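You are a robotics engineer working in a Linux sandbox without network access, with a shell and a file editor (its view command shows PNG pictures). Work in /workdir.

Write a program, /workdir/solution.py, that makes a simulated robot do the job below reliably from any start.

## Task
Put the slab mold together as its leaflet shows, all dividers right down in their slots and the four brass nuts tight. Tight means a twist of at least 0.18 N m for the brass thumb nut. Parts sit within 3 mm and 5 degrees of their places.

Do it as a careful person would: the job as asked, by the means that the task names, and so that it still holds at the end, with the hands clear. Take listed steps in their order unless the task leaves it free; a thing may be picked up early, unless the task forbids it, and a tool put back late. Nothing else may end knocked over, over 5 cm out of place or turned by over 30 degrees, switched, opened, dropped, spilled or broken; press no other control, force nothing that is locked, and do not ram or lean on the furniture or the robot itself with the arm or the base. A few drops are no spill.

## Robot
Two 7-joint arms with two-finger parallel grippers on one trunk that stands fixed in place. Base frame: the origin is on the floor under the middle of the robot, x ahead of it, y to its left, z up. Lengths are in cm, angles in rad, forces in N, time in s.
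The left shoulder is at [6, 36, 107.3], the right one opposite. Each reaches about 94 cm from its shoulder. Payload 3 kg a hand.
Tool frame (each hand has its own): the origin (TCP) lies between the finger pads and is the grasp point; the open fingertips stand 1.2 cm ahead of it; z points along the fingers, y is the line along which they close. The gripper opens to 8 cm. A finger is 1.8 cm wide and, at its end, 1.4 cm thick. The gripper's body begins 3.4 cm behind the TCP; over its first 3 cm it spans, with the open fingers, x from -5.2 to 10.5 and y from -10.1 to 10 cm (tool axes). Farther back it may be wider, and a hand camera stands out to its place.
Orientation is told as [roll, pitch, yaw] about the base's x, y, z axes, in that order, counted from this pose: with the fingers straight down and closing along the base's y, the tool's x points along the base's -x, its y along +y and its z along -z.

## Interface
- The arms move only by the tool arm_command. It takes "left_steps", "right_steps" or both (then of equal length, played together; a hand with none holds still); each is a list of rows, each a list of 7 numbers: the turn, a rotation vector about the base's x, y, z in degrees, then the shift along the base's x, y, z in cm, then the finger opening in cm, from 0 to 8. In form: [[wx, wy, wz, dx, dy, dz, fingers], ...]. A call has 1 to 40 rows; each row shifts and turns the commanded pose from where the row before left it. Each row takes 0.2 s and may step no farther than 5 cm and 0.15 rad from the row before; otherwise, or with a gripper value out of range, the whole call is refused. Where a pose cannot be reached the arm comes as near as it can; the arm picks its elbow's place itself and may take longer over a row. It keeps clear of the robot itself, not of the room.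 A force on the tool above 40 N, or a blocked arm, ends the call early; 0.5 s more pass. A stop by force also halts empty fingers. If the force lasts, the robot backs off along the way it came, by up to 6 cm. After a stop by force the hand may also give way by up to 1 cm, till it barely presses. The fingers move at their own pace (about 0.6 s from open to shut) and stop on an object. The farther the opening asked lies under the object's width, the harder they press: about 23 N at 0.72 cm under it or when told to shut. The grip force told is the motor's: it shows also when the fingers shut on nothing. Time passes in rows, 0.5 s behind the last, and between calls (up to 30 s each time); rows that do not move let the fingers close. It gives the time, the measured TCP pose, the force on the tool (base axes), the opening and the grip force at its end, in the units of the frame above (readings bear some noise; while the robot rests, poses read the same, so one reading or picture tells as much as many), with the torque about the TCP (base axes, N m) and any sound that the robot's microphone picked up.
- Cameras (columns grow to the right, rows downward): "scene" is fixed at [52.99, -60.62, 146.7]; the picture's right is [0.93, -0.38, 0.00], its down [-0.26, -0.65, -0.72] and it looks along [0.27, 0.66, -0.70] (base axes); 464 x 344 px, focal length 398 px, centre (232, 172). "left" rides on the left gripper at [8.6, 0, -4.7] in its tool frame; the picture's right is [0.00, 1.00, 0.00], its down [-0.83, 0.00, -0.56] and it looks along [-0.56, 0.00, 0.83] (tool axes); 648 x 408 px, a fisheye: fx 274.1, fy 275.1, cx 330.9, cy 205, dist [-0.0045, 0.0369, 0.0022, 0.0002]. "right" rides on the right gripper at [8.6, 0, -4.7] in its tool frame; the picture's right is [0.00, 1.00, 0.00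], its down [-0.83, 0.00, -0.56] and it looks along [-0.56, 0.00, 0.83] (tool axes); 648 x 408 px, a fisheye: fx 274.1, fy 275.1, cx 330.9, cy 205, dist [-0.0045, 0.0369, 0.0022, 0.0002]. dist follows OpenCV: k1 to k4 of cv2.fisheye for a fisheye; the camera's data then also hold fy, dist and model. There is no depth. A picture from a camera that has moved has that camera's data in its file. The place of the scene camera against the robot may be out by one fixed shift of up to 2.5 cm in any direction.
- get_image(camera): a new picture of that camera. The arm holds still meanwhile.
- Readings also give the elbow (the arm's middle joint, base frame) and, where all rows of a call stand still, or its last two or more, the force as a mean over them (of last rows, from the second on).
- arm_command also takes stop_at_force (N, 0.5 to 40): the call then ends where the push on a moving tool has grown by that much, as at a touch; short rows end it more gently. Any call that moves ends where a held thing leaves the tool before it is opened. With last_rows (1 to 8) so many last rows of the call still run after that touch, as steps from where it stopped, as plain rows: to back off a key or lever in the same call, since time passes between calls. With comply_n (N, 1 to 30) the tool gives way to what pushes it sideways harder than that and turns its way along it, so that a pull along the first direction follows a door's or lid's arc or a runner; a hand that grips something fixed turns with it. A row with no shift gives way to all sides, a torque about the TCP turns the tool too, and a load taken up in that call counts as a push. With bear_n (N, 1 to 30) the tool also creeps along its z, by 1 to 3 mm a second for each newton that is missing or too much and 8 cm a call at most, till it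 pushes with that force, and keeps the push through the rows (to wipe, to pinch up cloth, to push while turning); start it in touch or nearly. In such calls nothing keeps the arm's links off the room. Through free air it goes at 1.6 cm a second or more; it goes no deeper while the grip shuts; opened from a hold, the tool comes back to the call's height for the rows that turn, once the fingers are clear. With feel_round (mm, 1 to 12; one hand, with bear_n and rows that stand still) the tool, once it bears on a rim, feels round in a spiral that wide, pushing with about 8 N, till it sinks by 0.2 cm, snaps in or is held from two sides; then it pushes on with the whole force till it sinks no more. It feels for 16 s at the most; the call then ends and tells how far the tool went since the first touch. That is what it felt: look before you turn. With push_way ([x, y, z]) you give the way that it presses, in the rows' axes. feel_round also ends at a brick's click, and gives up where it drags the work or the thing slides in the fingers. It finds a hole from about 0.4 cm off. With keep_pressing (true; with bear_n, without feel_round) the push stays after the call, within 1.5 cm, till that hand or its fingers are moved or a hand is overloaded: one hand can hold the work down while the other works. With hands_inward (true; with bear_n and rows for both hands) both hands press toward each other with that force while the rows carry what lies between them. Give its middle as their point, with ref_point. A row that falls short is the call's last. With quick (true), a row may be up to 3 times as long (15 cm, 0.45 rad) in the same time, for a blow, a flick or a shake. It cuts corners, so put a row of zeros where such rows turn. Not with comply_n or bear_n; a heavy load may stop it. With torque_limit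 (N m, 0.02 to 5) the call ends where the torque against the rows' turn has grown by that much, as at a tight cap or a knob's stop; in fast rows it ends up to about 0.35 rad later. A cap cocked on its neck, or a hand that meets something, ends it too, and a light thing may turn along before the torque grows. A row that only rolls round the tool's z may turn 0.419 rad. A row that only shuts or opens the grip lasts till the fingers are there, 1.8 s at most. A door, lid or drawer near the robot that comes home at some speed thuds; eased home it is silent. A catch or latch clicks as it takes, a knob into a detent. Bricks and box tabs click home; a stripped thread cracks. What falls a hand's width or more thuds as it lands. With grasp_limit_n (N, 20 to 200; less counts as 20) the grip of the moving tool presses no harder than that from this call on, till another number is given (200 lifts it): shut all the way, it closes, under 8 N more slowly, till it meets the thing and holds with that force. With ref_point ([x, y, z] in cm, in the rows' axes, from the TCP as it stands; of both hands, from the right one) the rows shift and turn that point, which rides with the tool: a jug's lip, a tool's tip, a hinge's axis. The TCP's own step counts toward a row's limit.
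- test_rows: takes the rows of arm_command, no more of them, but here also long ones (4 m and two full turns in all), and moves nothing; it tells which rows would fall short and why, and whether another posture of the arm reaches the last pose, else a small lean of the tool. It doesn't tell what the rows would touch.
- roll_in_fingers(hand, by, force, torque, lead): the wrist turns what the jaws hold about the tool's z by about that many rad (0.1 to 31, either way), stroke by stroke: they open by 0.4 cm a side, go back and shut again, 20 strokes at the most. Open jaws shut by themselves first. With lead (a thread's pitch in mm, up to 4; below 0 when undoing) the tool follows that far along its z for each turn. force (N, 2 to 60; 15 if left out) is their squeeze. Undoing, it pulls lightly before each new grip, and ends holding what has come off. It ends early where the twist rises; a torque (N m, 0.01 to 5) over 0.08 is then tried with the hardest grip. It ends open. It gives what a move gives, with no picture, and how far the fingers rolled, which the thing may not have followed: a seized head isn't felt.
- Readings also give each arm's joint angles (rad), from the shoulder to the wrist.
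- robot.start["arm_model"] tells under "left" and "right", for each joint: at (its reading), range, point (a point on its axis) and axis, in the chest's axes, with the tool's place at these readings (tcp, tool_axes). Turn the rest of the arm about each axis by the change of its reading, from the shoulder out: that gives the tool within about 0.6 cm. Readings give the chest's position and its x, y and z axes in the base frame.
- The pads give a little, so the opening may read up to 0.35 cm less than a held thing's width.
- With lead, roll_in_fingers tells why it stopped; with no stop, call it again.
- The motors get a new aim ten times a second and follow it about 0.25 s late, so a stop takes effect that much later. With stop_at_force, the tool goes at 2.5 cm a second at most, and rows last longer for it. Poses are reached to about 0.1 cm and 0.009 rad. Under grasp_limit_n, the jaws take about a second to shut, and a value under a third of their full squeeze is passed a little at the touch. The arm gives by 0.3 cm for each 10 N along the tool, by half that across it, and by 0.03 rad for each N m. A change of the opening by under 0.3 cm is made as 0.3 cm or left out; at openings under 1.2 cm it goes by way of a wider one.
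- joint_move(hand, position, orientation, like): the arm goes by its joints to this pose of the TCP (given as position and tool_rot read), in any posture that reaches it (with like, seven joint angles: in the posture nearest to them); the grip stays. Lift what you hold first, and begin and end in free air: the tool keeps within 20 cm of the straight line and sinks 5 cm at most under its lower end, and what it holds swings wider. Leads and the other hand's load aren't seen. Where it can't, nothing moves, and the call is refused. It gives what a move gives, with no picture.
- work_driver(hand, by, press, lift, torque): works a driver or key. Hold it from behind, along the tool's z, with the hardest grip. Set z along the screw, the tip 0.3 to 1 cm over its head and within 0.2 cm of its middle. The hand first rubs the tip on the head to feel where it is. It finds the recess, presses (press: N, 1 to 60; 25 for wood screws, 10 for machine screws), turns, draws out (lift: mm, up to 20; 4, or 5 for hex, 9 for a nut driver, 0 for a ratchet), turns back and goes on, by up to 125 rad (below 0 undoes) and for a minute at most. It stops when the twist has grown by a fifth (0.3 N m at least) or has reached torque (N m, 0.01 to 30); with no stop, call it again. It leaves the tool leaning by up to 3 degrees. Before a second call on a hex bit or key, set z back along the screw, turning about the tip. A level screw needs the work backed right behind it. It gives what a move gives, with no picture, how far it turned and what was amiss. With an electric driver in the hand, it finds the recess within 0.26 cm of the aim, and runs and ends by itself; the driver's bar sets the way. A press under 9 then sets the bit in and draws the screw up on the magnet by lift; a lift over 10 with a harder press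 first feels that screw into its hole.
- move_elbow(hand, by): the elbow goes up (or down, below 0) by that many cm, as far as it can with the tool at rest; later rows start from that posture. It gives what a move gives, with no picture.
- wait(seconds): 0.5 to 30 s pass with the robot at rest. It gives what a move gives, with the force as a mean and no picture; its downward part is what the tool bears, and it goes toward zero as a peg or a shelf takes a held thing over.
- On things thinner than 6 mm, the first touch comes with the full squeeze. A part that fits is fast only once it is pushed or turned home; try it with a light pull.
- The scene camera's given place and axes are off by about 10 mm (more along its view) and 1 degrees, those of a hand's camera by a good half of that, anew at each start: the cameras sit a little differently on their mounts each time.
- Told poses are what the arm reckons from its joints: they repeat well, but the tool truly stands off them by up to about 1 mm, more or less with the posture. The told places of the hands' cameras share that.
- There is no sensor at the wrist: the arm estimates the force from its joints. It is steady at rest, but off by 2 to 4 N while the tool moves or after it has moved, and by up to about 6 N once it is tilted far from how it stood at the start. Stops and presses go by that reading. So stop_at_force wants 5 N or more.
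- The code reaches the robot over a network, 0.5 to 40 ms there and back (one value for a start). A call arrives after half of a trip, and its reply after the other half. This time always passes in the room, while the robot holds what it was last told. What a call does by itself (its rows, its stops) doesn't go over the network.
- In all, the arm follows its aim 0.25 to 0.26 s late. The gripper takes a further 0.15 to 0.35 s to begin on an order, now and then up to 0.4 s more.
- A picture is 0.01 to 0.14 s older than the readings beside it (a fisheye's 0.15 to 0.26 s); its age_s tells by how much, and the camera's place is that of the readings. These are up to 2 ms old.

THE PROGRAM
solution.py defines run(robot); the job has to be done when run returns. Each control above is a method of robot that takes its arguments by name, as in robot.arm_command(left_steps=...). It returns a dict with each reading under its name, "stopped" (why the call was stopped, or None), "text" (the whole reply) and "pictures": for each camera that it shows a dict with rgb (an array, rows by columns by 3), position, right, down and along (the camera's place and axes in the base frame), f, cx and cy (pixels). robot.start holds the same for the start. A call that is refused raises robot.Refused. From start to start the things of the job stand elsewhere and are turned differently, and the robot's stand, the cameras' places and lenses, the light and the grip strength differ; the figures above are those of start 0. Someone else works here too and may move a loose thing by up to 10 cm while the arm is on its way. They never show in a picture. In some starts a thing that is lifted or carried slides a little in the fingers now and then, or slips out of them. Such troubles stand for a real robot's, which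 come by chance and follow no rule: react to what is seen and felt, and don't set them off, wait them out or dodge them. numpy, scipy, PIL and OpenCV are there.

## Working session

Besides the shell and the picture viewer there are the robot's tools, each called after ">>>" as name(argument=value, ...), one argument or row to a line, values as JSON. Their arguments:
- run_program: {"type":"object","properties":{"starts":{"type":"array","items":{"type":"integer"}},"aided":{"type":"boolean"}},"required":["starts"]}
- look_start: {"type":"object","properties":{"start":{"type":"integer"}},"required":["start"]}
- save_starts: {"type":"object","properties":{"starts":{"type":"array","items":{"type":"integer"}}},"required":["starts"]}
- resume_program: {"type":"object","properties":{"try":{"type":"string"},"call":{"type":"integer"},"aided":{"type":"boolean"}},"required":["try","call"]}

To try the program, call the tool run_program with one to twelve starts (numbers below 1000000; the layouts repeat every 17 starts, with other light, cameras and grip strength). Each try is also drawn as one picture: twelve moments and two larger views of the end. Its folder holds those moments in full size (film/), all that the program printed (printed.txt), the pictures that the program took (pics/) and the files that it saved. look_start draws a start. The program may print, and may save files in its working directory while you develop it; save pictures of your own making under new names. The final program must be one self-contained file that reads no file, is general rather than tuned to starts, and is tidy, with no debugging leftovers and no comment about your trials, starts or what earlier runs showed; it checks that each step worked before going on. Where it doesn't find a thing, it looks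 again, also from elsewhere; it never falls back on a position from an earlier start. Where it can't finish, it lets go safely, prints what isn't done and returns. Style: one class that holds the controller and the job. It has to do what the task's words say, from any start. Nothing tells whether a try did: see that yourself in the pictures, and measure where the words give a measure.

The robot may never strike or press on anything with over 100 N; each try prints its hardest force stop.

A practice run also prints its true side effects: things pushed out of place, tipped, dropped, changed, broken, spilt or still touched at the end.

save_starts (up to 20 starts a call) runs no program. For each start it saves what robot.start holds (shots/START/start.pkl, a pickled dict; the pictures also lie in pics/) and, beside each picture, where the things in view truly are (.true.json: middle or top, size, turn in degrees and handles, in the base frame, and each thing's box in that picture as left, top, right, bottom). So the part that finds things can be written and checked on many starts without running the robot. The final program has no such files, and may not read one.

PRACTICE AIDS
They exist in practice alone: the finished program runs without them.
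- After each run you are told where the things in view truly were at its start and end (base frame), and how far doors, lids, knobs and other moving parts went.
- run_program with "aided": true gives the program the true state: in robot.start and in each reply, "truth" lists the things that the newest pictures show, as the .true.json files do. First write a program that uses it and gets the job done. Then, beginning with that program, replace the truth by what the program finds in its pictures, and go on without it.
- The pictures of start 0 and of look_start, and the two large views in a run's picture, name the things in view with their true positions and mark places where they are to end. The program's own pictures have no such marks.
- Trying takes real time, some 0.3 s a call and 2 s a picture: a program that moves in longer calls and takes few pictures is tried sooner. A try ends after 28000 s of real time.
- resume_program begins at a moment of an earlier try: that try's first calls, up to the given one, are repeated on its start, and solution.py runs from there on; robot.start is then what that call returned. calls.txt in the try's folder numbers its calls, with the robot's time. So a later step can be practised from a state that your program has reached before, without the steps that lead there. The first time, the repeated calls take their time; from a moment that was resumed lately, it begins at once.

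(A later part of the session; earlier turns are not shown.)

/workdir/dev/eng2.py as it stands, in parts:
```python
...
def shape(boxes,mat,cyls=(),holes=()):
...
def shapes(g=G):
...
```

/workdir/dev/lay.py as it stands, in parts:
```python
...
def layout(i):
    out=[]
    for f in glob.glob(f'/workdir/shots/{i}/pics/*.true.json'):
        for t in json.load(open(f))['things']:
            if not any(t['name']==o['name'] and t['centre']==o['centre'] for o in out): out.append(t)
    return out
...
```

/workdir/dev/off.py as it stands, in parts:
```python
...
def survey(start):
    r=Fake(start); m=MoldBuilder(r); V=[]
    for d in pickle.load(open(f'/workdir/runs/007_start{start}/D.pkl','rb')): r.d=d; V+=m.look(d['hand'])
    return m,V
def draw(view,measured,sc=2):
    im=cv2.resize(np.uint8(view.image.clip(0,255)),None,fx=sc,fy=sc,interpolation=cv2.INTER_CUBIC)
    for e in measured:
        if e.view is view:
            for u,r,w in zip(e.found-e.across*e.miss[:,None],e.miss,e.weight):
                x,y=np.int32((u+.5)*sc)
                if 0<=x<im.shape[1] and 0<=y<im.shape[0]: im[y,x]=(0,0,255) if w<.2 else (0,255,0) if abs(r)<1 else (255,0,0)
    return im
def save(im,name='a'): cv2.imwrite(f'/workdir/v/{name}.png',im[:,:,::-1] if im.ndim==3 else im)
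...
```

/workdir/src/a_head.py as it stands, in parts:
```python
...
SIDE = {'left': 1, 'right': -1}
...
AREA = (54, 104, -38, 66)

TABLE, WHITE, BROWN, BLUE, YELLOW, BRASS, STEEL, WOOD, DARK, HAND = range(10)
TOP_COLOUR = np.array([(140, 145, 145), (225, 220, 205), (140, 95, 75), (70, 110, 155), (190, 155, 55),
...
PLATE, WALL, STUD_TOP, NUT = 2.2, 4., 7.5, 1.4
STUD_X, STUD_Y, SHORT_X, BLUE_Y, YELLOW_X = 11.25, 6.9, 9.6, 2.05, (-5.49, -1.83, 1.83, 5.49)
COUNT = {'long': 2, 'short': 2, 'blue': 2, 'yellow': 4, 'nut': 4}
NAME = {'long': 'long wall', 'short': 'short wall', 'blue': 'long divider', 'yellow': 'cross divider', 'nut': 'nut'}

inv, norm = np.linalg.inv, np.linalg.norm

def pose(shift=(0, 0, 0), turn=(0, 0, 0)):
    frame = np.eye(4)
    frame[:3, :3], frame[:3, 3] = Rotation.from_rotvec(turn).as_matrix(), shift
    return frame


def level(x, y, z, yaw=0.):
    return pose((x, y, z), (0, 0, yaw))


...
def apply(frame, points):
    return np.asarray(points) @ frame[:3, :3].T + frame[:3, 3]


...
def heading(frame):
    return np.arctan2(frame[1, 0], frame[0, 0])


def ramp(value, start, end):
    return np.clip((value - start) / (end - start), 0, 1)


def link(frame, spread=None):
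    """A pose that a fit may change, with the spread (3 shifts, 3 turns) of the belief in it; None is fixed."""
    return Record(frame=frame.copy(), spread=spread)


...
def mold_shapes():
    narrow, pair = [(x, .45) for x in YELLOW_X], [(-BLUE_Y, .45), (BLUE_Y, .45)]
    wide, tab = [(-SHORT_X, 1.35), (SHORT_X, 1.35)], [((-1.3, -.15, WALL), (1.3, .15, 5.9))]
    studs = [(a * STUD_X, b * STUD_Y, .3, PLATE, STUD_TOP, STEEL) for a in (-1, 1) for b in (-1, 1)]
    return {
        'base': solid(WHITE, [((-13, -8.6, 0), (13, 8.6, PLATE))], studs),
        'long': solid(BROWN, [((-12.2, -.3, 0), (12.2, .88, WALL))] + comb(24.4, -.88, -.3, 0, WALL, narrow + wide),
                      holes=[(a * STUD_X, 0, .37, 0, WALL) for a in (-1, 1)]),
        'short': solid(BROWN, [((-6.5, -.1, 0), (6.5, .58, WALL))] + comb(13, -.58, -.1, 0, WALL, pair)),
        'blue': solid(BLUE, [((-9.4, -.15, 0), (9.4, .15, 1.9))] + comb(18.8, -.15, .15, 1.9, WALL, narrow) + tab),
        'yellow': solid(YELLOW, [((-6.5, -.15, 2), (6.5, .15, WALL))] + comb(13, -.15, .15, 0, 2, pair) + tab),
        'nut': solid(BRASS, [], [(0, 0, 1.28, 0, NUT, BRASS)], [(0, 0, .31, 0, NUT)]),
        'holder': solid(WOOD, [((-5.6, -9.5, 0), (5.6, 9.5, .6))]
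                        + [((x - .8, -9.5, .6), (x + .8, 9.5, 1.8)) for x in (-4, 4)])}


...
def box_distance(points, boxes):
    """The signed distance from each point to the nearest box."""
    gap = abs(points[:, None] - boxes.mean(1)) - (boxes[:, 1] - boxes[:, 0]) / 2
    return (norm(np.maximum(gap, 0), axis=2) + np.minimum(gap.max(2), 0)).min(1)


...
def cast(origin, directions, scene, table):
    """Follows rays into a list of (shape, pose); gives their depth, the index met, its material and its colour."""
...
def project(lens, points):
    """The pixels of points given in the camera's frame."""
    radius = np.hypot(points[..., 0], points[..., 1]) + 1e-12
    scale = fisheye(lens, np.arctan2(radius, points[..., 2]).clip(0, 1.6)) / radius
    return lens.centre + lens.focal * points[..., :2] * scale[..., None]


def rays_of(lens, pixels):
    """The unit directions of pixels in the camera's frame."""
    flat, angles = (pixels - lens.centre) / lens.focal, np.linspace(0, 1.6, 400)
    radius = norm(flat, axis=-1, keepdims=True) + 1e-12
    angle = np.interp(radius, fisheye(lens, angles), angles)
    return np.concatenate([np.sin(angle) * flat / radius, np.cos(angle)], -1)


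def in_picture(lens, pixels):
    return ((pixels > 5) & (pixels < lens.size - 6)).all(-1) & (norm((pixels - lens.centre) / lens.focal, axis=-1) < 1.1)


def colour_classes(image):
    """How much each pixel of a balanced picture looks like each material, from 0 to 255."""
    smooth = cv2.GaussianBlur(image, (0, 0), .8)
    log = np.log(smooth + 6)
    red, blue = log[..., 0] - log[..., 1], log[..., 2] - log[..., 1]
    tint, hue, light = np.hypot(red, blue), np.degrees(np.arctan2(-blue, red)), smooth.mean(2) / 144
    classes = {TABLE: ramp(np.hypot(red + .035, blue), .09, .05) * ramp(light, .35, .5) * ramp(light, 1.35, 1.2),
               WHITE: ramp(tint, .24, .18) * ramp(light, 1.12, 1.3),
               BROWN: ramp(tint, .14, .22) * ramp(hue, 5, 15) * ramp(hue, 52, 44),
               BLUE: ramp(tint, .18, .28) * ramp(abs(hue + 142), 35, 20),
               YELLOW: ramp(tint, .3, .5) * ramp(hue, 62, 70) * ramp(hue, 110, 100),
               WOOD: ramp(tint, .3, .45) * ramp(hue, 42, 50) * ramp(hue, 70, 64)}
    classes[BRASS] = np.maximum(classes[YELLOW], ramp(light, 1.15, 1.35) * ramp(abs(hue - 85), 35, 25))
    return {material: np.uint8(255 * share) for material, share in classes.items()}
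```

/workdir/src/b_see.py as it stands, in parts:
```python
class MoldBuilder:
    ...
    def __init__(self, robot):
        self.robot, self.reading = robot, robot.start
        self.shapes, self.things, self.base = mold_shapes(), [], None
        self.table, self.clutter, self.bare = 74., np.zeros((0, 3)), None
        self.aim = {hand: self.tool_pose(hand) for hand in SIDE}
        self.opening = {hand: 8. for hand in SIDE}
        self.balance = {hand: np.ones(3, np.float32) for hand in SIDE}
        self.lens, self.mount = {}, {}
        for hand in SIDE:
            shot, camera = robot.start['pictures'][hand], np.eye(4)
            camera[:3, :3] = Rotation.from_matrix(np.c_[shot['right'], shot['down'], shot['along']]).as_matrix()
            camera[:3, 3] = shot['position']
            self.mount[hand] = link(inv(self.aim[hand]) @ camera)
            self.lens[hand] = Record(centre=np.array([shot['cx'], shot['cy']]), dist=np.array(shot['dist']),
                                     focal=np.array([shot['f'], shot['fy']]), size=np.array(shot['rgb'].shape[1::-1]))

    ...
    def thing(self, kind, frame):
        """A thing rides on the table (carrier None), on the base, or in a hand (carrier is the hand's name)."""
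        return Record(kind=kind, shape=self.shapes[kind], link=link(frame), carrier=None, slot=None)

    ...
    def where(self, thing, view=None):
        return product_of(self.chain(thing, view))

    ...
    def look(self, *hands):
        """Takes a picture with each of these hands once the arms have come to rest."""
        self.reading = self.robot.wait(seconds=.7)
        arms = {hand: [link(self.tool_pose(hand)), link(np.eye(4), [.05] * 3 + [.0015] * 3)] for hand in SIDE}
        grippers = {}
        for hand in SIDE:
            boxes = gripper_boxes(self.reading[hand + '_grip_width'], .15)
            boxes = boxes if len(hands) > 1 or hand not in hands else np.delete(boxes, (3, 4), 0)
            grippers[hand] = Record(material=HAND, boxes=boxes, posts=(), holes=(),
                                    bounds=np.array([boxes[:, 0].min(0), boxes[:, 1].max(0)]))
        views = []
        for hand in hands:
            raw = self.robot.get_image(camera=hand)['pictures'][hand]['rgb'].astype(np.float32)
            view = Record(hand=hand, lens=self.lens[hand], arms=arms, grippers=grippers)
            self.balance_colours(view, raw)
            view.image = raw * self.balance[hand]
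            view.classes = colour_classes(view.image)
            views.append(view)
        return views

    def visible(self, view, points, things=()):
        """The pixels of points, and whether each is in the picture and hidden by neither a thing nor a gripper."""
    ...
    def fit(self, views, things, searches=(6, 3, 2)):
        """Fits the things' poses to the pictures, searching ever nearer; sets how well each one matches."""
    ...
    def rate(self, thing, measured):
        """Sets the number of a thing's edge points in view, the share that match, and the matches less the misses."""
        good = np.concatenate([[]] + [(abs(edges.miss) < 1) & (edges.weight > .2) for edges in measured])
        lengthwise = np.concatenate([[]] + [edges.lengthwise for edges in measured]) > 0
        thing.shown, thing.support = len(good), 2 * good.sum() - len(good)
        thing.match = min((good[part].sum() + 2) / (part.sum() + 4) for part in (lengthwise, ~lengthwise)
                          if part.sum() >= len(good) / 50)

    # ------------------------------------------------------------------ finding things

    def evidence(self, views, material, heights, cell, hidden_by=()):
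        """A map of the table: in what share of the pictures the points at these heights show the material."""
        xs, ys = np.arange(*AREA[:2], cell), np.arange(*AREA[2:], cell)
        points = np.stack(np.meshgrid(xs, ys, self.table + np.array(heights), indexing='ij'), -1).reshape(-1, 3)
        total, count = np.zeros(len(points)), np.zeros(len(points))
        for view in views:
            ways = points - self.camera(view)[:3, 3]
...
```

View /workdir/v/a.png

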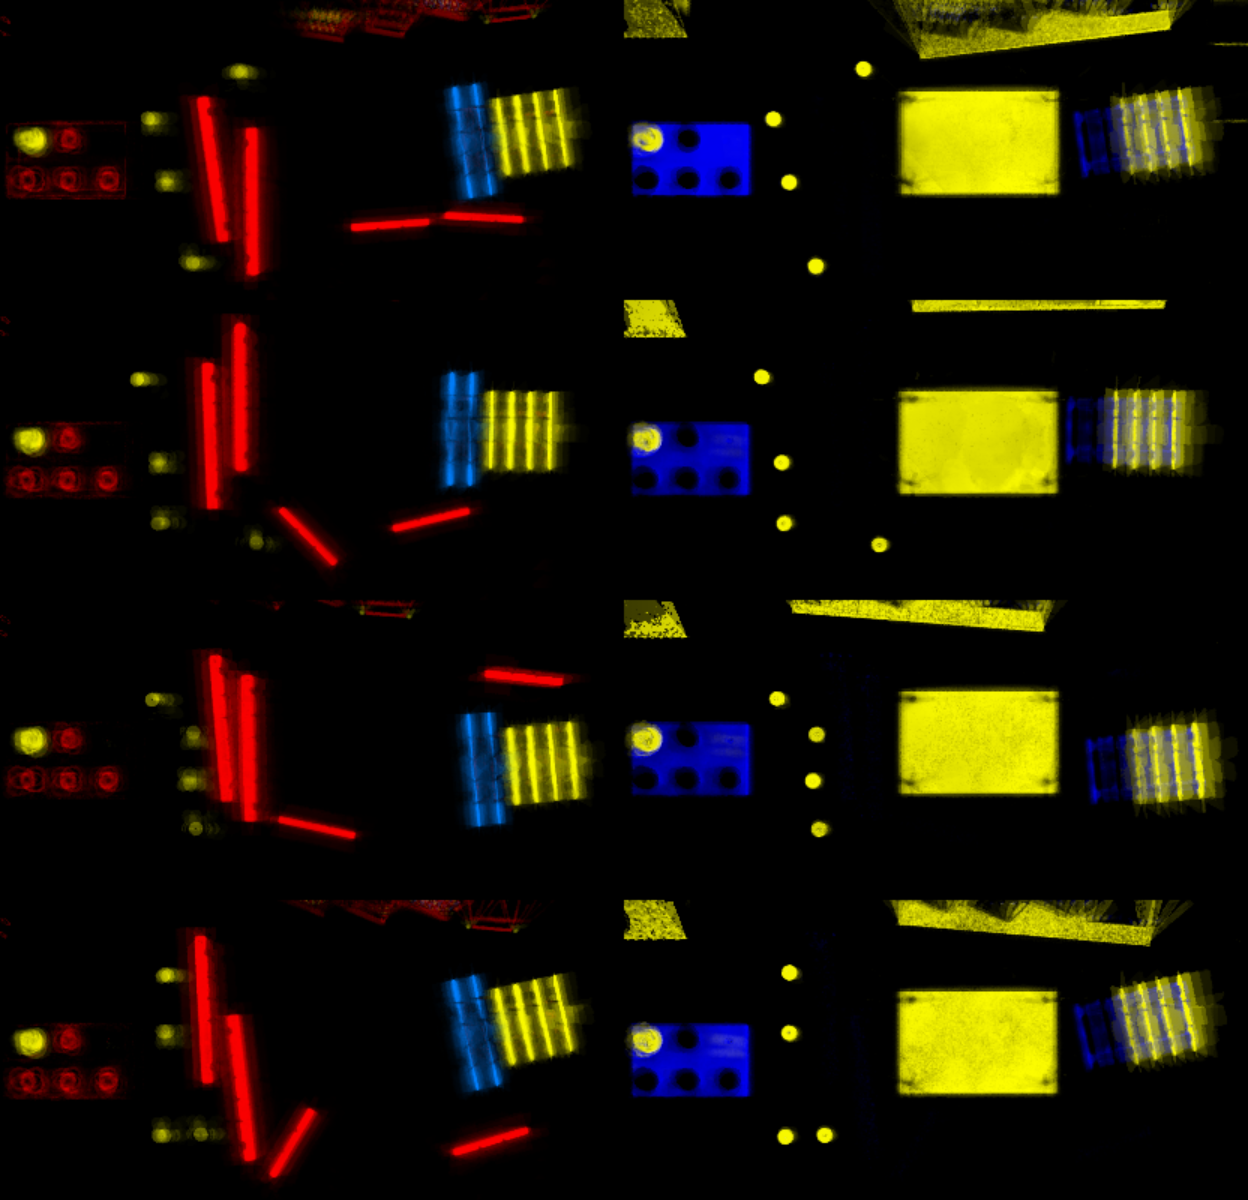

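View /workdir/v/b.png

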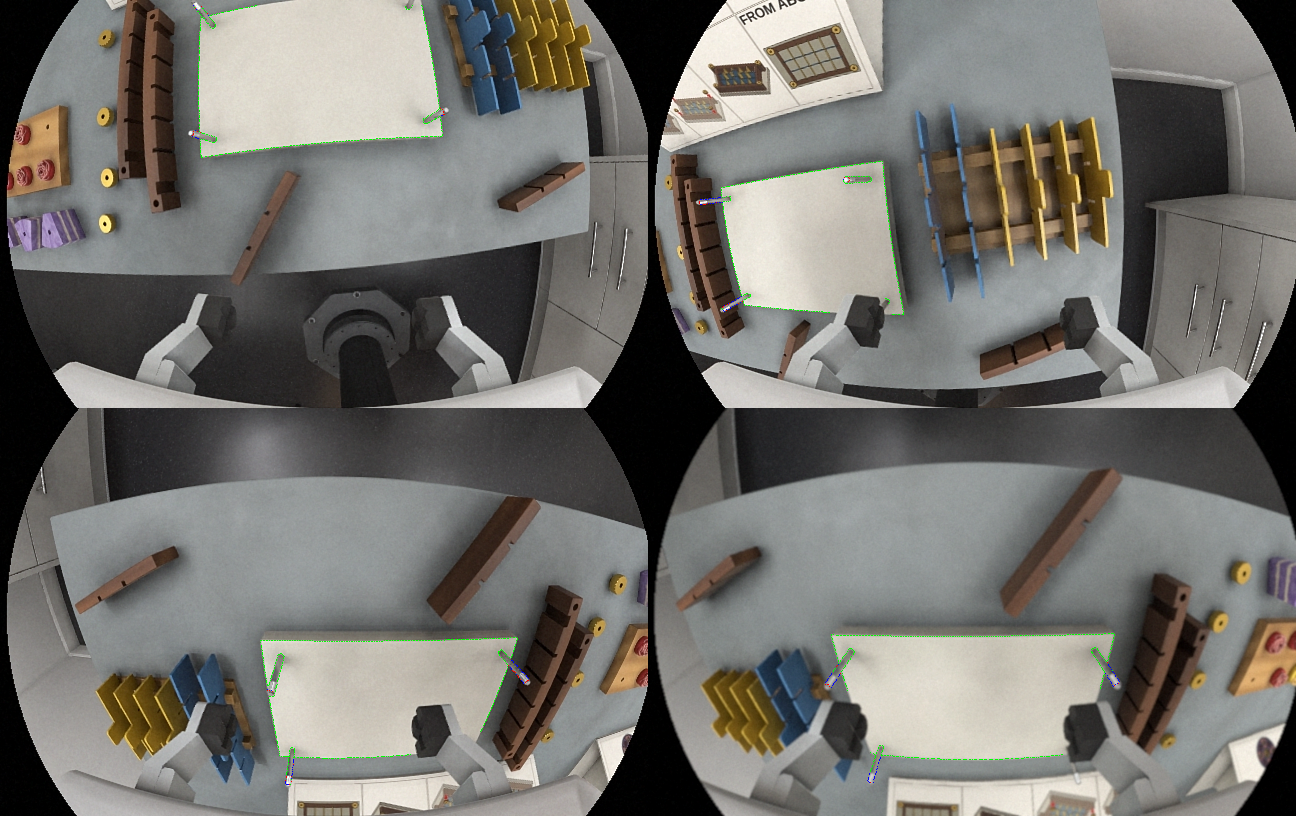

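```bash
cd /workdir/src; python3 - <<'EOF'
s=open('a_head.py').read()
s=s.replace("DARK, HAND = range(10)","DARK, HAND, ANY = range(11)")
s=s.replace("""    classes = {TABLE: ramp(np.hypot(red + .035, blue), .09, .05) * ramp(light, .35, .5) * ramp(light, 1.35, 1.2),
""","""    classes = {ANY: np.maximum(ramp(tint, .1, .16), ramp(light, 1.2, 1.35)),
""")
s=s.replace("""inv, norm =""","""
# How far a pose may be off before a fit: along, across, up, roll, pitch, yaw.
ON_TABLE = (.5, .5, .05, .02, .005, .05)
IN_HAND = (.4, .05, .4, .01, .08, .01)
IN_MOLD = (.15, .15, .2, .02, .02, .015)
BASE_SPREAD = (.3, .3, .03, .001, .001, .02)

inv, norm =""").replace("'nut'}\n\n\n#","'nut'}\n\n#")
open('a_head.py','w').write(s)
s=open('b_see.py').read()
s=s[:s.index("    # ------------------------------------------------------------------ finding things")]
s=s.replace("""        self.table, self.clutter, self.bare = 74., np.zeros((0, 3)), None
""","""        self.table, self.clutter, self.ground = 74., np.zeros((0, 3)), None
        chest = np.array(self.reading['chest position'])
        self.shoulder = {hand: chest + robot.start['arm_model'][hand]['point'][0] for hand in SIDE}
""")
s=s.replace("link=link(frame), carrier=None, slot=None)","link=link(frame, ON_TABLE), carrier=None, slot=None)")
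s=s.replace("view = Record(hand=hand, lens=self.lens[hand], arms=arms, grippers=grippers)","view = Record(hand=hand, lens=self.lens[hand], arms=arms, grippers=grippers)")
open('b_see.py','w').write(s)
EOF
cat > c_find.py <<'EOF'
    # ------------------------------------------------------------------ finding things

    def render(self, views):
        """Notes for each picture which material the known things and the grippers put at each pixel."""
        for view in views:
            camera, (width, height) = self.camera(view), view.lens.size
            pixels = np.mgrid[:height:2, :width:2][::-1].transpose(1, 2, 0) + .5
            scene = self.scene(view, self.things)
            met = cast(camera[:3, 3], rays_of(view.lens, pixels).reshape(-1, 3) @ camera[:3, :3].T, scene, self.table)[1]
            materials = np.uint8([shape.material for shape, _ in scene] + [TABLE])[met].reshape(pixels.shape[:2])
            view.known = cv2.resize(materials, (width, height), interpolation=cv2.INTER_NEAREST)

    def evidence(self, views, material, heights, cell):
        """For points over the table: in what share of the pictures they show a material that nothing explains."""
        axes = np.arange(*AREA[:2], cell), np.arange(*AREA[2:], cell), self.table + np.array(heights)
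        points = np.stack(np.meshgrid(*axes, indexing='ij'), -1)
        total, count = np.zeros(points.shape[:3]), np.zeros(points.shape[:3])
        for view in views:
            camera = self.camera(view)
            explained = view.known != TABLE if material == ANY else np.isin(view.known, (material, HAND))
            explained = cv2.dilate(np.uint8(explained), np.ones((7, 7), np.uint8)) > 0
            steep = (camera[2, 3] - points[..., 2]) / norm(points - camera[:3, 3], axis=-1)
            used = steep > .45
            pixels = project(view.lens, apply(inv(camera), points[used]))
            column, row = pixels.clip(0, view.lens.size - 1).round().astype(int).T
            weight = steep[used] ** 4 * in_picture(view.lens, pixels) * ~explained[row, column]
            total[used] += weight * view.classes[material][row, column] / 255
            count[used] += weight
        return total / (count + .03), points

    @staticmethod
    def footprints(chart, cell, length, width, rim):
        """The places (score, x, y, yaw) at which a rectangle stands out from its rim in a map, the best first."""
        half = int((np.hypot(length, width) / 2 + rim) / cell) + 2
        x, y = np.mgrid[-half:half + 1, -half:half + 1] * cell
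        best, best_yaw = np.full(chart.shape, -1.), np.zeros(chart.shape)
        for yaw in np.arange(0, np.pi, .04 if length > width else 4):
            along, across = x * np.cos(yaw) + y * np.sin(yaw), y * np.cos(yaw) - x * np.sin(yaw)
            beyond = np.maximum(abs(along) - length / 2, abs(across) - width / 2)
            inside, around = ramp(beyond, cell / 2, -cell / 2), (beyond > cell) & (beyond < rim + cell)
            ends = around & (abs(along) > length / 2) & (abs(across) < max(width / 2, cell))
            kernel = inside / inside.sum() - .6 * around / around.sum() - .15 * ends / ends.sum()
            score = cv2.filter2D(chart, -1, kernel, borderType=cv2.BORDER_CONSTANT)
            best_yaw[score > best], best = yaw, np.maximum(score, best)
        peaks = np.argwhere((best == ndimage.maximum_filter(best, int(2.5 / cell))) & (best > .25))
        return sorted(((best[i, j], AREA[0] + i * cell, AREA[2] + j * cell, best_yaw[i, j]) for i, j in peaks),
                      reverse=True)

    def nearest_views(self, views, place, count):
        def cost(view):
            return norm(self.camera(view)[:3, 3] - place) + 100 * (not self.visible(view, place[None])[1][0])
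        return sorted(views, key=cost)[:count]

    def coloured(self, views, thing):
        """The share of a thing's faces that show its colour, and how many of their points are in view."""
        others, low, high = [other for other in self.things if other is not thing], *thing.shape.bounds
        points = np.array(list(product(*[np.linspace(a, b, int((b - a) / .5) + 3)[1:-1] for a, b in zip(low, high)])))
        points = points[box_distance(points, thing.shape.boxes) < -.1] if len(thing.shape.boxes) else points
        shares = []
        for view in views:
            pixels, seen = self.visible(view, apply(self.where(thing, view), points), others)
            column, row = pixels[seen].round().astype(int).T
            shares.extend(view.classes[thing.shape.material][row, column] / 255)
        return (np.sum(shares) + 3) / (len(shares) + 3), len(shares)

    def overlaps(self, thing):
        """Whether the thing reaches well into one that is already known."""
        points = apply(self.where(thing), thing.shape.bounds.mean(0) + np.outer(
            np.linspace(-.4, .4, 9), (np.ptp(thing.shape.bounds[:, 0]), 0, 0)))
        return any((box_distance(apply(inv(self.where(other)), points), other.shape.bounds[None]) < .2).mean() > .3
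                   for other in self.things if other.kind not in ('base', 'holder') and thing.kind != 'holder')

    def missing(self):
        return [kind for kind, count in COUNT.items() if sum(thing.kind == kind for thing in self.things) < count]

    def find_base(self, views):
        self.render(views)
        chart = self.evidence(views, WHITE, [PLATE], .5)[0][..., 0]
        for _, x, y, yaw in self.footprints(chart, .5, 26, 17.2, 2)[:1]:
            return level(x, y, self.table, yaw)
        raise RuntimeError('the base is not to be seen')

    def calibrate(self, views):
        """Fits the base, the table's height and both cameras' mounts to the pictures."""
        base = self.base
        views = [view for view in views if norm(self.camera(view)[:2, 3] - base.link.frame[:2, 3]) < 26]
        for mount in self.mount.values():
            mount.spread = (.6, .6, 1.5, .01, .01, .01)
        for height, searches in ((.01, (14, 9, 5, 3)), (.5, (8, 5, 3, 2)), (.5, (3, 2))):
            base.link.spread = (1, 1, height, .001, .001, .1)
            for view in views:
                view.arms[view.hand][1].frame = np.eye(4)
            self.fit(views, [base], searches)
        for mount in self.mount.values():
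            mount.spread = None
        self.table, base.link.spread = base.link.frame[2, 3], BASE_SPREAD
        if base.match < .55:
            raise RuntimeError('the cameras could not be calibrated on the base')

    def find_parts(self, views):
        """Adds the missing parts that these pictures show standing on the table or in the holder."""
        for kind in self.missing():
            self.render(views)
            length, width, height = np.ptp(self.shapes[kind].bounds, axis=0)
            foot, top = .6 * (kind in ('blue', 'yellow')), min(height, WALL)
            chart = self.evidence(views, self.shapes[kind].material, foot + top * np.array([.5, .9]), .25)[0].mean(2)
            size = (2.3, 2.3) if kind == 'nut' else (length, width)
            for _, x, y, yaw in self.footprints(chart, .25, *size, 1.)[:COUNT[kind] + 3]:
                guesses = [self.thing(kind, level(x, y, self.table + foot, yaw + turn))
                           for turn in (0, np.pi)[:1 + (kind in ('long', 'short'))]]
                if kind in self.missing() and not self.overlaps(guesses[0]):
                    self.accept_best(guesses, self.nearest_views(views, guesses[0].link.frame[:3, 3], 6))

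    def accept_best(self, guesses, views):
        for guess in guesses:
            self.fit(views, [guess], (8, 5, 3, 2))
        best = max(guesses, key=lambda guess: guess.support)
        best.colour = self.coloured(views, best)[0]
        if best.match > .4 and best.colour > .7 and not self.overlaps(best):
            self.things.append(best)

    def map_clutter(self, views):
        """Notes the outside of everything else that stands on the table, as points."""
        self.render(views)
        share, points = self.evidence(views, ANY, (.7, 1.7, 2.7, 3.7, 4.7, 6, 8, 11, 14), 1.)
        filled = np.logical_and.accumulate(share > .75, axis=2)
        self.clutter = points[filled & ~ndimage.binary_erosion(filled)]

EOF
cat > /tmp/t.py <<'EOF'
import sys; sys.path.insert(0,'/workdir/dev')
from off import *
ims=[]
KIND={'long mold wall':'long','short mold wall':'short','long divider':'blue','cross divider':'yellow','brass thumb nut':'nut'}
for s in map(int,sys.argv[1:]):
    m,V=survey(s); t=time.time()
    m.base=m.thing('base',m.find_base(V)); m.things=[m.base]; m.calibrate(V)
    acc=m.accept_best; rej=[]
    def ab(g,v):
        n=len(m.things); acc(g,v); b=max(g,key=lambda x:x.support); b.margin=abs(g[0].support-g[-1].support)
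        if len(m.things)==n: rej.append((b.kind,b.link.frame[:2,3].round(1).tolist(),round(b.match,2),round(b.colour,2)))
    m.accept_best=ab
    m.find_parts(V); m.map_clutter(V); L=layout(s); out=[]
    for th in m.things[1:]:
        F=th.link.frame; c=min((x for x in L if KIND.get(x['name'])==th.kind),key=lambda x:norm(np.array(x['centre'][:2])-F[:2,3]))
        per=360 if th.kind in('long','short') else 180; dy=0 if th.kind=='nut' else (np.degrees(heading(F))-c['yaw']+per/2)%per-per/2
        e=norm(np.array(c['centre'][:2])-F[:2,3])
        out.append('%s%.0f/%.0f%s%s'%(th.kind[0],th.match*100,th.colour*100,'(%d,%d)'%(th.margin,round(dy/180)) if per==360 else '',' ERR%.2f'%e if e>.25 or abs((dy+90)%180-90)>1.5 else ''))
    print(s,m.missing(),' '.join(out),rej,len(m.clutter),'%.0fs'%(time.time()-t))
    H=np.zeros((50,104)); 
    for p in m.clutter: H[int(p[0]-54),int(p[1]+38)]=max(H[int(p[0]-54),int(p[1]+38)],p[2]-74)
    save(cv2.applyColorMap(np.uint8(np.sqrt(H/14)[::-1,::-1].clip(0,1)*255),cv2.COLORMAP_TURBO)[:,:,::-1],f'h{s}')
    pickle.dump((m.things,m.clutter,m.table,m.mount),open(f'/workdir/dev/w{s}.pkl','wb'))
EOF
cd /workdir; export OMP_NUM_THREADS=1; python3 dev/off.py; (python3 /tmp/t.py 0 1 3 4 6 8 > /tmp/o1 &  sleep 1; python3 /tmp/t.py 9 10 12 13 14 16 >/tmp/o2; wait); cat /tmp/o1 /tmp/o2
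python3 -c "
import cv2,numpy as np
I=[cv2.imread(f'/workdir/v/h{s}.png') for s in [0,1,3,4,6,8,9,10,12,13,14,16]]
cv2.imwrite('/workdir/v/a.png',cv2.resize(np.vstack([np.hstack(I[k:k+4]) for k in (0,4,8)]),None,fx=3,fy=3,interpolation=0))"
```

```text
0 [] l67/99(1051,0) l57/100(1002,0) s74/100(316,0) s90/93(431,0) b49/78 b48/85 y61/100 y59/99 y62/98 y73/95 n95/92 n93/90 n93/89 n90/89 [] 2612 26s
1 ['blue'] l84/99(1226,0) l61/100(1103,0) s67/100(420,0) s87/98(453,0) b45/85 y71/98 y65/99 y66/98 y72/91 n90/93 n88/94 n86/94 n89/83 [('blue', [73.1, -5.3], np.float64(0.56), np.float64(0.59)), ('blue', [76.8, -5.7], np.float64(0.23), np.float64(0.41)), ('blue', [69.1, -4.9], np.float64(0.15), np.float64(0.4))] 2125 24s
3 ['blue'] l74/99(1122,0) l58/99(1306,0) s81/98(360,0) s91/96(417,0) b51/72 y47/96 y77/97 y62/95 y55/86 n96/92 n92/94 n91/93 n88/94 [('blue', [80.6, -14.5], np.float64(0.4), np.float64(0.47)), ('blue', [76.9, -15.0], np.float64(0.21), np.float64(0.34))] 2754 24s
4 ['blue'] l64/99(1391,0) l77/97(1174,0) s81/98(350,0) s74/94(334,0) b53/71 y58/99 y56/98 y70/99 y58/92 n89/93 n85/77 n85/77 n83/80 [('blue', [78.4, -16.1], np.float64(0.33), np.float64(0.82)), ('blue', [78.5, -14.4], np.float64(0.13), np.float64(0.3)), ('blue', [70.7, -15.9], np.float64(0.13), np.float64(0.32))] 2430 24s
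6 ['blue'] l79/97(1446,0) l60/99(1314,0) s79/97(513,0) s89/95(324,0) b47/74 y73/99 y62/98 y56/98 y67/91 n94/92 n88/94 n91/91 n91/90 [('blue', [73.9, -15.0], np.float64(0.38), np.float64(0.67))] 2273 24s
8 ['blue'] l74/99(1101,0) l68/99(1268,0) s87/98(384,0) s79/96(480,0) y69/99 y59/98 y57/96 y65/98 n87/91 ERR0.30 n95/90 n92/90 n91/86 [('blue', [82.3, -12.6], np.float64(0.32), np.float64(0.46)), ('blue', [82.4, -9.4], np.float64(0.54), np.float64(0.68))] 1948 23s
9 ['blue'] l63/98(1093,0) l66/99(1342,0) s92/99(361,0) s80/91(325,0) b50/76 y55/99 y57/97 y67/97 y61/90 n91/91 n88/92 n88/80 n90/81 [('blue', [75.8, -16.4], np.float64(0.44), np.float64(0.57)), ('blue', [80.0, -16.0], np.float64(0.14), np.float64(0.4)), ('blue', [71.6, -16.8], np.float64(0.15), np.float64(0.4))] 2093 26s
10 ['blue', 'nut'] l78/98(1046,0) l70/99(1282,0) s92/99(473,0) s78/100(566,0) b42/77 y54/99 y70/98 y60/97 y63/91 n94/92 n93/84 [('blue', [74.7, -15.9], np.float64(0.43), np.float64(0.53)), ('blue', [78.8, -15.8], np.float64(0.13), np.float64(0.44)), ('blue', [70.6, -16.0], np.float64(0.2), np.float64(0.34)), ('blue', [75.0, -14.4], np.float64(0.11), np.float64(0.32)), ('nut', [102.0, 35.9], np.float64(0.23), np.float64(0.75)), ('nut', [102.4, 21.9], np.float64(0.17), np.float64(0.78)), ('nut', [102.1, 29.9], np.float64(0.17), np.float64(0.81)), ('nut', [102.2, 28.0], np.float64(0.23), np.float64(0.81)), ('nut', [102.5, 16.4], np.float64(0.21), np.float64(0.75))] 2065 25s
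12 [] l68/99(1188,0) l71/99(1423,0) s81/99(387,0) s65/96(480,0) b43/73 b56/74 y60/100 y53/98 y60/98 y69/94 n90/92 n89/92 n88/80 n87/81 [] 2524 24s
13 ['blue'] l73/99(1642,0) l81/98(1105,0) s92/99(527,0) s79/99(579,0) b55/73 y71/99 y50/96 y71/99 y56/99 n92/93 n92/94 n94/94 ERR0.29 n89/93 [('blue', [82.1, -15.0], np.float64(0.47), np.float64(0.65)), ('blue', [74.9, -16.6], np.float64(0.19), np.float64(0.34))] 2459 23s
14 ['blue'] l60/99(1096,0) l65/99(1212,0) s83/97(214,0) s74/99(486,0) y73/99 y66/97 y62/97 y53/98 n90/91 ERR0.25 n89/90 n92/93 n93/92 [('blue', [83.4, -11.4], np.float64(0.54), np.float64(0.62)), ('blue', [83.6, -14.6], np.float64(0.41), np.float64(0.69)), ('blue', [87.8, -14.3], np.float64(0.2), np.float64(0.5)), ('blue', [79.8, -14.9], np.float64(0.26), np.float64(0.44)), ('blue', [76.1, -15.1], np.float64(0.18), np.float64(0.39))] 2507 23s
16 ['blue'] l73/99(1052,0) l59/100(1282,0) s86/100(279,0) s83/96(312,0) b48/79 y63/99 y48/99 y44/96 y43/88 n94/93 n91/90 n85/80 n89/92 [('blue', [79.9, -15.1], np.float64(0.3), np.float64(0.84)), ('blue', [75.8, -15.3], np.float64(0.16), np.float64(0.46)), ('blue', [84.1, -14.9], np.float64(0.15), np.float64(0.65)), ('blue', [72.3, -15.6], np.float64(0.17), np.float64(0.37))] 2412 23s
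```

View /workdir/v/a.png

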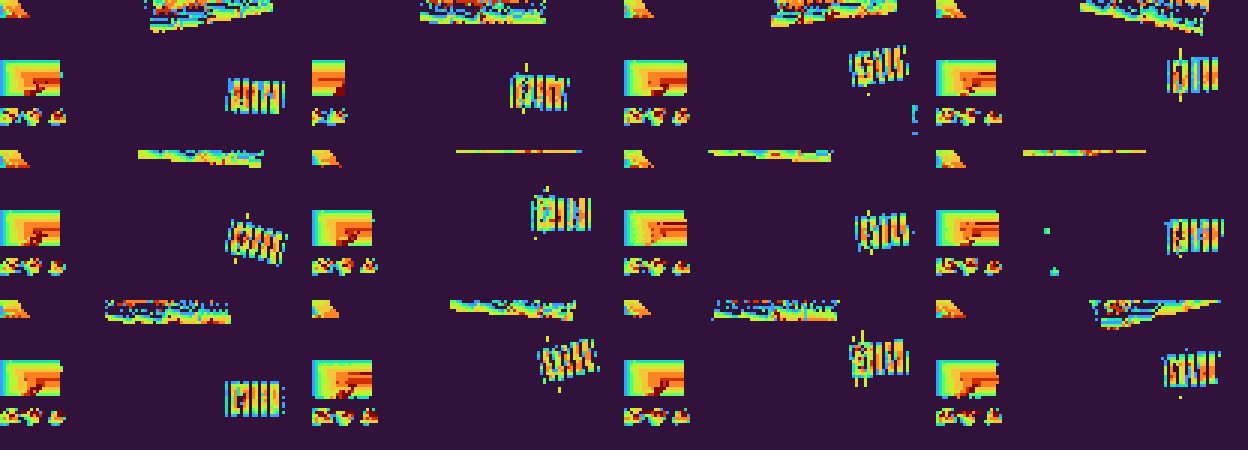

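```bash
cd /workdir/src; python3 - <<'EOF'
s=open('c_find.py').read()
a=s.index("    def find_parts"); b=s.index("    def map_clutter")
s=s[:a]+'''    def best_fit(self, guesses, views):
        """Fits rival guesses for one thing to the nearest pictures and gives the one that they bear out best."""
        views = self.nearest_views(views, guesses[0].link.frame[:3, 3], 6)
        for guess in guesses:
            self.fit(views, [guess], (8, 5, 3, 2))
        best = max(guesses, key=lambda guess: guess.support)
        best.colour = self.coloured(views, best)[0]
        return best

    def find_parts(self, views):
        """Adds the missing parts that these pictures show standing on the table or in the holder."""
        added = []
        for kind in self.missing():
            self.render(views)
            length, width, height = np.ptp(self.shapes[kind].bounds, axis=0)
            foot, top = HOLDER_FLOOR * (kind in ('blue', 'yellow')), min(height, WALL)
            chart = self.evidence(views, self.shapes[kind].material, foot + top * np.array([.5, .9]), .25)[0].mean(2)
            size, fitted = (2.3, 2.3) if kind == 'nut' else (length, width), []
            for _, x, y, yaw in self.footprints(chart, .25, *size, 1.)[:25 if kind == 'nut' else 6]:
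                guesses = [self.thing(kind, level(x, y, self.table + foot, yaw + turn))
                           for turn in (0, np.pi)[:1 + (kind in ('long', 'short'))]]
                if not self.overlaps(guesses[0]):
                    fitted.append(self.best_fit(guesses, views))
            for part in sorted(fitted, key=lambda part: -part.match * part.colour):
                if kind in self.missing() and part.match > .25 and part.colour > .4 and not self.overlaps(part):
                    self.things.append(part)
                    added.append(part)
        self.find_holder(views, [part for part in added if part.kind in ('blue', 'yellow')])
        for part in added:
            self.best_fit([part], views)
            if part.match < .42 or part.colour < .7:
                self.forget(part)

    def find_holder(self, views, dividers):
        """The holder lies under the dividers that stand; it is tried with each of its slots at the first of them."""
        if dividers and not any(thing.kind == 'holder' for thing in self.things):
            under = level(*dividers[0].link.frame[:2, 3], self.table, heading(dividers[0].link.frame))
            guesses = [self.thing('holder', under @ pose((0, (k - 2.5) * HOLDER_PITCH, 0))) for k in range(6)]
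            holder = self.best_fit(guesses, views)
            if holder.colour > .5:
                self.things.append(holder)

    def forget(self, thing):
        self.things = [other for other in self.things if other is not thing]

'''+s[b:]
open('c_find.py','w').write(s)
s=open('a_head.py').read()
s=s.replace("COUNT = {","HOLDER_FLOOR, HOLDER_PITCH = .6, 3.28\nCOUNT = {",1)
s=s.replace("""[((-5.6, -9.5, 0), (5.6, 9.5, .6))]
                        + [((x - .8, -9.5, .6), (x + .8, 9.5, 1.8)) for x in (-4, 4)])}""","""[((-5.6, -9.5, 0), (5.6, 9.5, HOLDER_FLOOR))]
                        + [((x - .8, -9.5, HOLDER_FLOOR), (x + .8, 9.5, 1.8)) for x in (-4, 4)])}""")
open('a_head.py','w').write(s)
s=open('/tmp/t.py').read()
a=s.index("    acc=m.accept_best"); b=s.index("    m.find_parts")
s=s[:a]+"    rej=[]; fg=m.forget; m.forget=lambda b:(rej.append((b.kind,b.link.frame[:2,3].round(1).tolist(),'%.2f %.2f'%(b.match,b.colour))),fg(b))\n"+s[b:]
s=s.replace("'brass thumb nut':'nut'}","'brass thumb nut':'nut','divider holder':'holder'}").replace("c=min((x for x in L if KIND.get(x['name'])==th.kind),key=lambda x:norm(np.array(x['centre'][:2])-F[:2,3]))","c=min((x for x in L if KIND.get(x['name'])==th.kind),key=lambda x:norm(np.array(x['centre'][:2])-F[:2,3]),default=dict(centre=F[:2,3],yaw=0))")
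s=s.replace("th.kind=='nut'","th.kind in('nut','holder')").replace("'(%d,%d)'%(th.margin,round(dy/180)) if per==360 else ''","'FLIP' if abs(dy)>90 else ''")
s=s.replace("    H=np.zeros","""    if s in(0,8):
        W=m.nearest_views(V,m.things[-1].link.frame[:3,3],2); ms=m.fit(W,[t for t in m.things if t.kind in('holder','blue','yellow')],(2,))
        c=[project(w.lens,apply(inv(m.camera(w)),m.things[-1].link.frame[:3,3]+[0,0,3])).astype(int).clip((130,110),(518,298))*2 for w in W]
        save(np.hstack([draw(w,ms)[k[1]-220:k[1]+220,k[0]-260:k[0]+260] for w,k in zip(W,c)]),f'b{s}')
    H=np.zeros""")
open('/workdir/dev/t_find.py','w').write(s)
EOF
cd /workdir; export OMP_NUM_THREADS=1; python3 dev/off.py; (python3 dev/t_find.py 0 1 3 4 6 8 > /tmp/o1 &  sleep 1; python3 dev/t_find.py 9 10 12 13 14 16 >/tmp/o2; wait); cat /tmp/o1 /tmp/o2
python3 -c "
import cv2,numpy as np
I=[cv2.imread(f'/workdir/v/h{s}.png') for s in [0,1,3,4,6,8,9,10]]
H=cv2.resize(np.vstack([np.hstack(I[k:k+4]) for k in (0,4)]),(1040,250),interpolation=0)
cv2.imwrite('/workdir/v/a.png',np.vstack([H,cv2.imread('/workdir/v/b0.png'),cv2.imread('/workdir/v/b8.png')]))"
```

```text
0 [] l74/99 l57/100 s90/93 s76/100 b69/88 b67/82 y76/100 y74/99 y75/99 y75/100 n95/92 n93/90 n93/91 n90/89 h37/50 [] 1973 34s
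1 ['blue'] l84/99 l61/100 s86/98 s62/100 b71/98 y76/99 y70/94 y81/100 y82/99 n89/93 ERR0.26 n87/94 n86/92 n88/83 h41/67 [('blue', [73.1, -5.3], '0.75 0.62')] 1447 32s
3 ['blue'] l76/99 l57/99 s89/95 s81/98 b61/72 y67/83 y63/84 y56/76 y66/96 n96/93 n92/94 n92/93 n89/94 [('blue', [80.6, -14.4], '0.34 0.42')] 2768 32s
4 ['blue'] l77/97 l70/99 s77/98 s75/92 b61/71 y57/89 y60/92 y71/99 y67/98 n90/92 n82/79 n86/77 ERR0.27 n87/81 [('blue', [78.4, -15.7], '0.46 0.34')] 2411 32s
6 ['blue'] l79/97 l60/99 s89/95 s84/97 b53/74 y80/98 y66/91 y65/98 y64/98 n93/93 n91/91 n91/91 n88/93 [('blue', [73.8, -15.0], '0.42 0.67')] 2227 34s
8 ['blue'] l74/99 l68/99 s87/98 s79/97 b65/72 y77/100 y64/99 y57/98 y70/99 n95/90 n92/89 n87/91 ERR0.33 n90/86 h42/53 [('blue', [82.3, -12.6], '0.65 0.63')] 1312 32s
9 [] l69/98 l66/99 s92/99 s81/91 b73/80 b64/72 y76/98 y76/99 y72/96 y69/99 n90/91 n87/91 n90/82 n88/79 h53/53 [] 1503 34s
10 [] l78/98 l71/99 s92/99 s78/100 b65/81 b71/86 y76/98 y75/99 y71/100 y73/99 n91/92 n94/84 n89/82 n90/72 h47/54 ERR0.33 [] 1448 34s
12 [] l68/99 l72/99 s82/99 s64/96 b67/88 b58/78 y83/100 y79/96 y73/99 y73/99 n90/92 n89/92 n87/82 n89/80 h46/55 [] 1890 34s
13 ['blue'] l80/98 l78/99 s82/99 s78/99 y80/99 y70/98 y56/99 y60/98 n94/94 ERR0.30 n92/93 n91/93 n88/93 [('blue', [81.5, -11.9], '0.59 0.60'), ('blue', [82.1, -15.0], '0.45 0.60')] 2484 30s
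14 [] l71/99 l66/99 s84/97 s73/99 b71/73 b68/79 y81/100 y65/98 y68/99 y55/99 n93/92 n93/92 n90/91 n89/89 h57/55 [] 1728 34s
16 [] l74/99 l56/100 s87/100 s84/96 b63/83 b65/85 y78/99 y66/99 y57/97 y66/100 n94/93 n90/91 n91/90 n86/81 h50/59 [] 1818 33s
```

View /workdir/v/a.png

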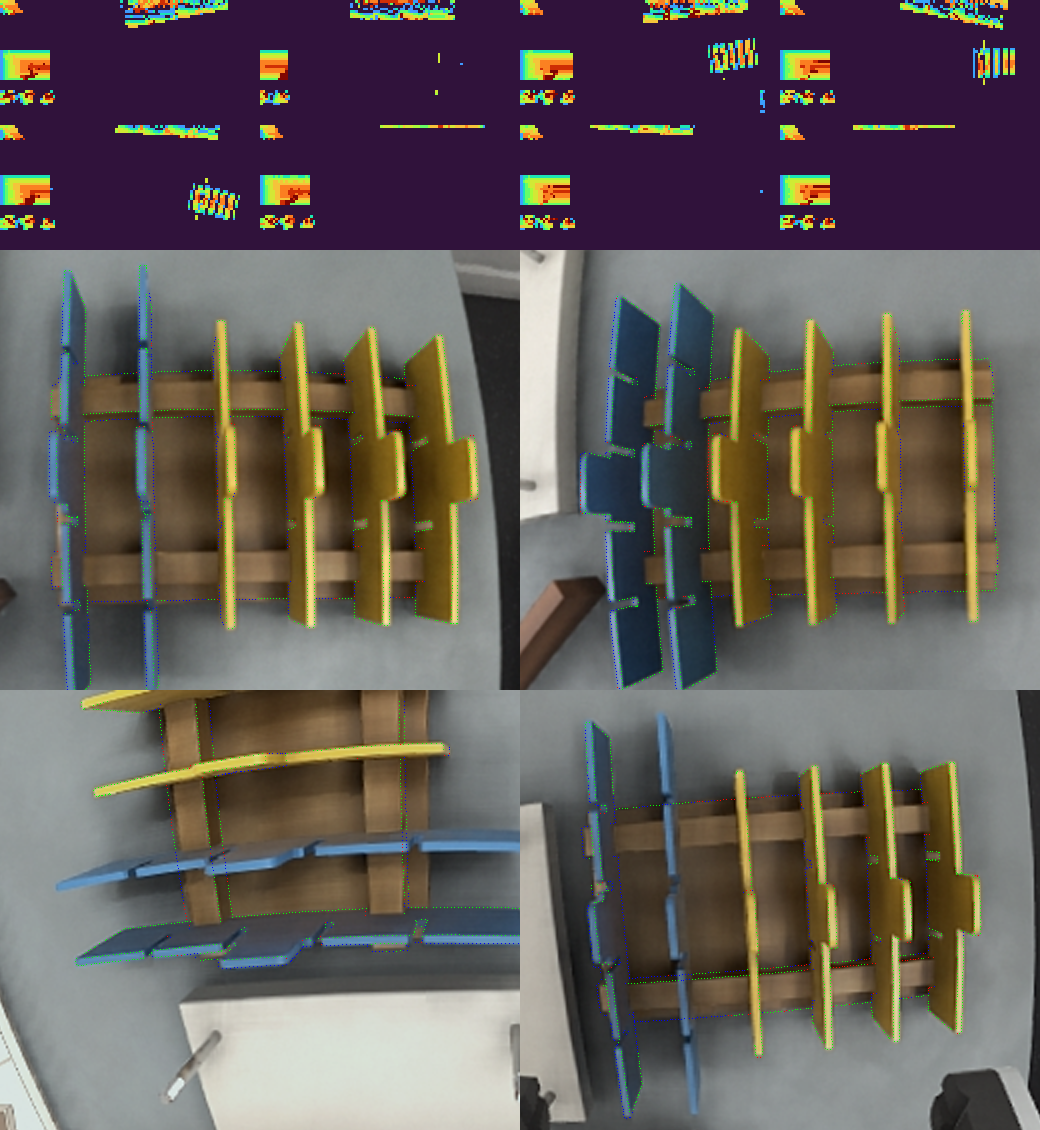

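```bash
cd /workdir/src; python3 - <<'EOF'
s=open('a_head.py').read()
s=s.replace("BLUE: ramp(tint, .18, .28) * ramp(abs(hue + 142), 35, 20),","BLUE: ramp(-red, .08, .14) * ramp(blue - red, .05, .15),")
s=s.replace("WOOD: ramp(tint, .3, .45) * ramp(hue, 42, 50) * ramp(hue, 70, 64)}","WOOD: ramp(tint, .2, .3) * ramp(hue, 30, 40) * ramp(hue, 80, 70)}")
open('a_head.py','w').write(s)
s=open('c_find.py').read()
s=s.replace("part.match < .42 or part.colour < .7","part.match < .4 or part.colour < .6").replace("if holder.colour > .5","if holder.colour > .4")
open('c_find.py','w').write(s)
s=open('/workdir/dev/t_find.py').read()
s=s.replace("' ERR%.2f'%e if e>.25","' ERR%s%s'%(F[:2,3].round(0),(F[:2,3]-c['centre'][:2]).round(2)) if e>.22")
open('/workdir/dev/t_find.py','w').write(s)
EOF
cd /workdir; export OMP_NUM_THREADS=1; python3 dev/off.py; (python3 dev/t_find.py 0 1 3 4 6 8 > /tmp/o1 &  sleep 1; python3 dev/t_find.py 9 10 12 13 14 16 >/tmp/o2; wait); cat /tmp/o1 /tmp/o2
```

```text
0 [] l73/99 l57/100 s90/93 s76/100 b70/91 b67/85 y76/100 y74/99 y75/99 y74/100 n94/92 n93/90 n92/91 n90/89 h37/82 [] 1998 32s
1 [] l84/99 l61/100 s86/98 s62/100 b73/99 b74/67 y75/99 y74/99 y78/100 y82/99 n89/94 ERR[76. 47.][0.05 0.26] n87/94 n86/92 ERR[88. 51.][0.14 0.21] n88/83 h40/86 [] 1396 32s
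3 [] l76/99 l57/99 s92/96 s81/98 b64/84 ERR[ 80. -12.][ 0.11 -0.34] b53/81 y86/99 y65/97 y63/96 y68/99 n96/93 n91/94 n92/93 n88/94 h55/76 [] 2153 33s
4 [] l77/97 l70/99 s77/98 s75/92 b69/82 b62/87 y76/99 y60/97 y72/100 y67/99 n89/92 n82/79 n86/77 ERR[83. 38.][0.04 0.26] n87/80 h50/89 [] 1837 35s
6 [] l79/97 l60/99 s89/95 s82/97 b63/85 b69/76 y81/99 y61/97 y75/99 y65/98 n94/93 n91/91 n91/92 n88/94 h35/80 [] 1575 33s
8 [] l74/99 l68/99 s87/98 s79/97 b65/80 b64/73 y78/100 y63/99 y60/99 y68/99 n88/91 ERR[91. 43.][0.25 0.21] n95/90 n93/89 ERR[67. 39.][0.09 0.22] n91/86 h42/81 [] 1289 32s
9 [] l69/98 l66/99 s91/99 ERR[ 91. -22.][ 0.2  -0.21] s80/90 b72/85 b64/81 y78/98 y71/96 y76/99 y70/99 ERR[ 77. -23.][ 0.13 -0.18] n90/91 n87/91 n90/82 n88/79 h51/87 [] 1515 32s
10 [] l78/98 l71/99 s92/99 s77/100 b65/85 b69/92 y74/99 y75/98 y72/100 y73/99 n91/92 n94/84 n89/82 n90/72 h47/85 ERR[ 75. -21.][ 0.04 -0.28] [] 1450 33s
12 [] l68/99 l72/99 s82/99 s65/96 b67/92 b58/82 y84/100 y79/97 y78/100 y74/99 n90/93 n89/92 n88/82 n89/80 h44/89 [] 1866 33s
13 [] l80/98 l78/99 s82/99 s78/99 b70/71 b67/71 y80/100 y72/100 y60/100 y65/99 n94/94 ERR[92. 38.][0.05 0.3 ] n92/93 n91/93 n88/93 h56/78 [] 1784 34s
14 [] l71/99 l65/99 s83/97 ERR[ 66. -21.][ 0.01 -0.26] s74/99 b72/81 b67/86 y80/100 y68/99 y67/98 y52/99 n94/93 n94/92 n90/91 ERR[91. 36.][0.18 0.15] n89/90 h48/85 ERR[ 84. -19.][-0.18  0.13] [] 1722 32s
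16 ['blue'] l74/99 l57/100 s87/100 s84/96 b56/88 y76/100 y63/100 y51/94 y65/99 n93/93 n89/92 n91/90 n86/81 h36/74 [] 1828 32s
```

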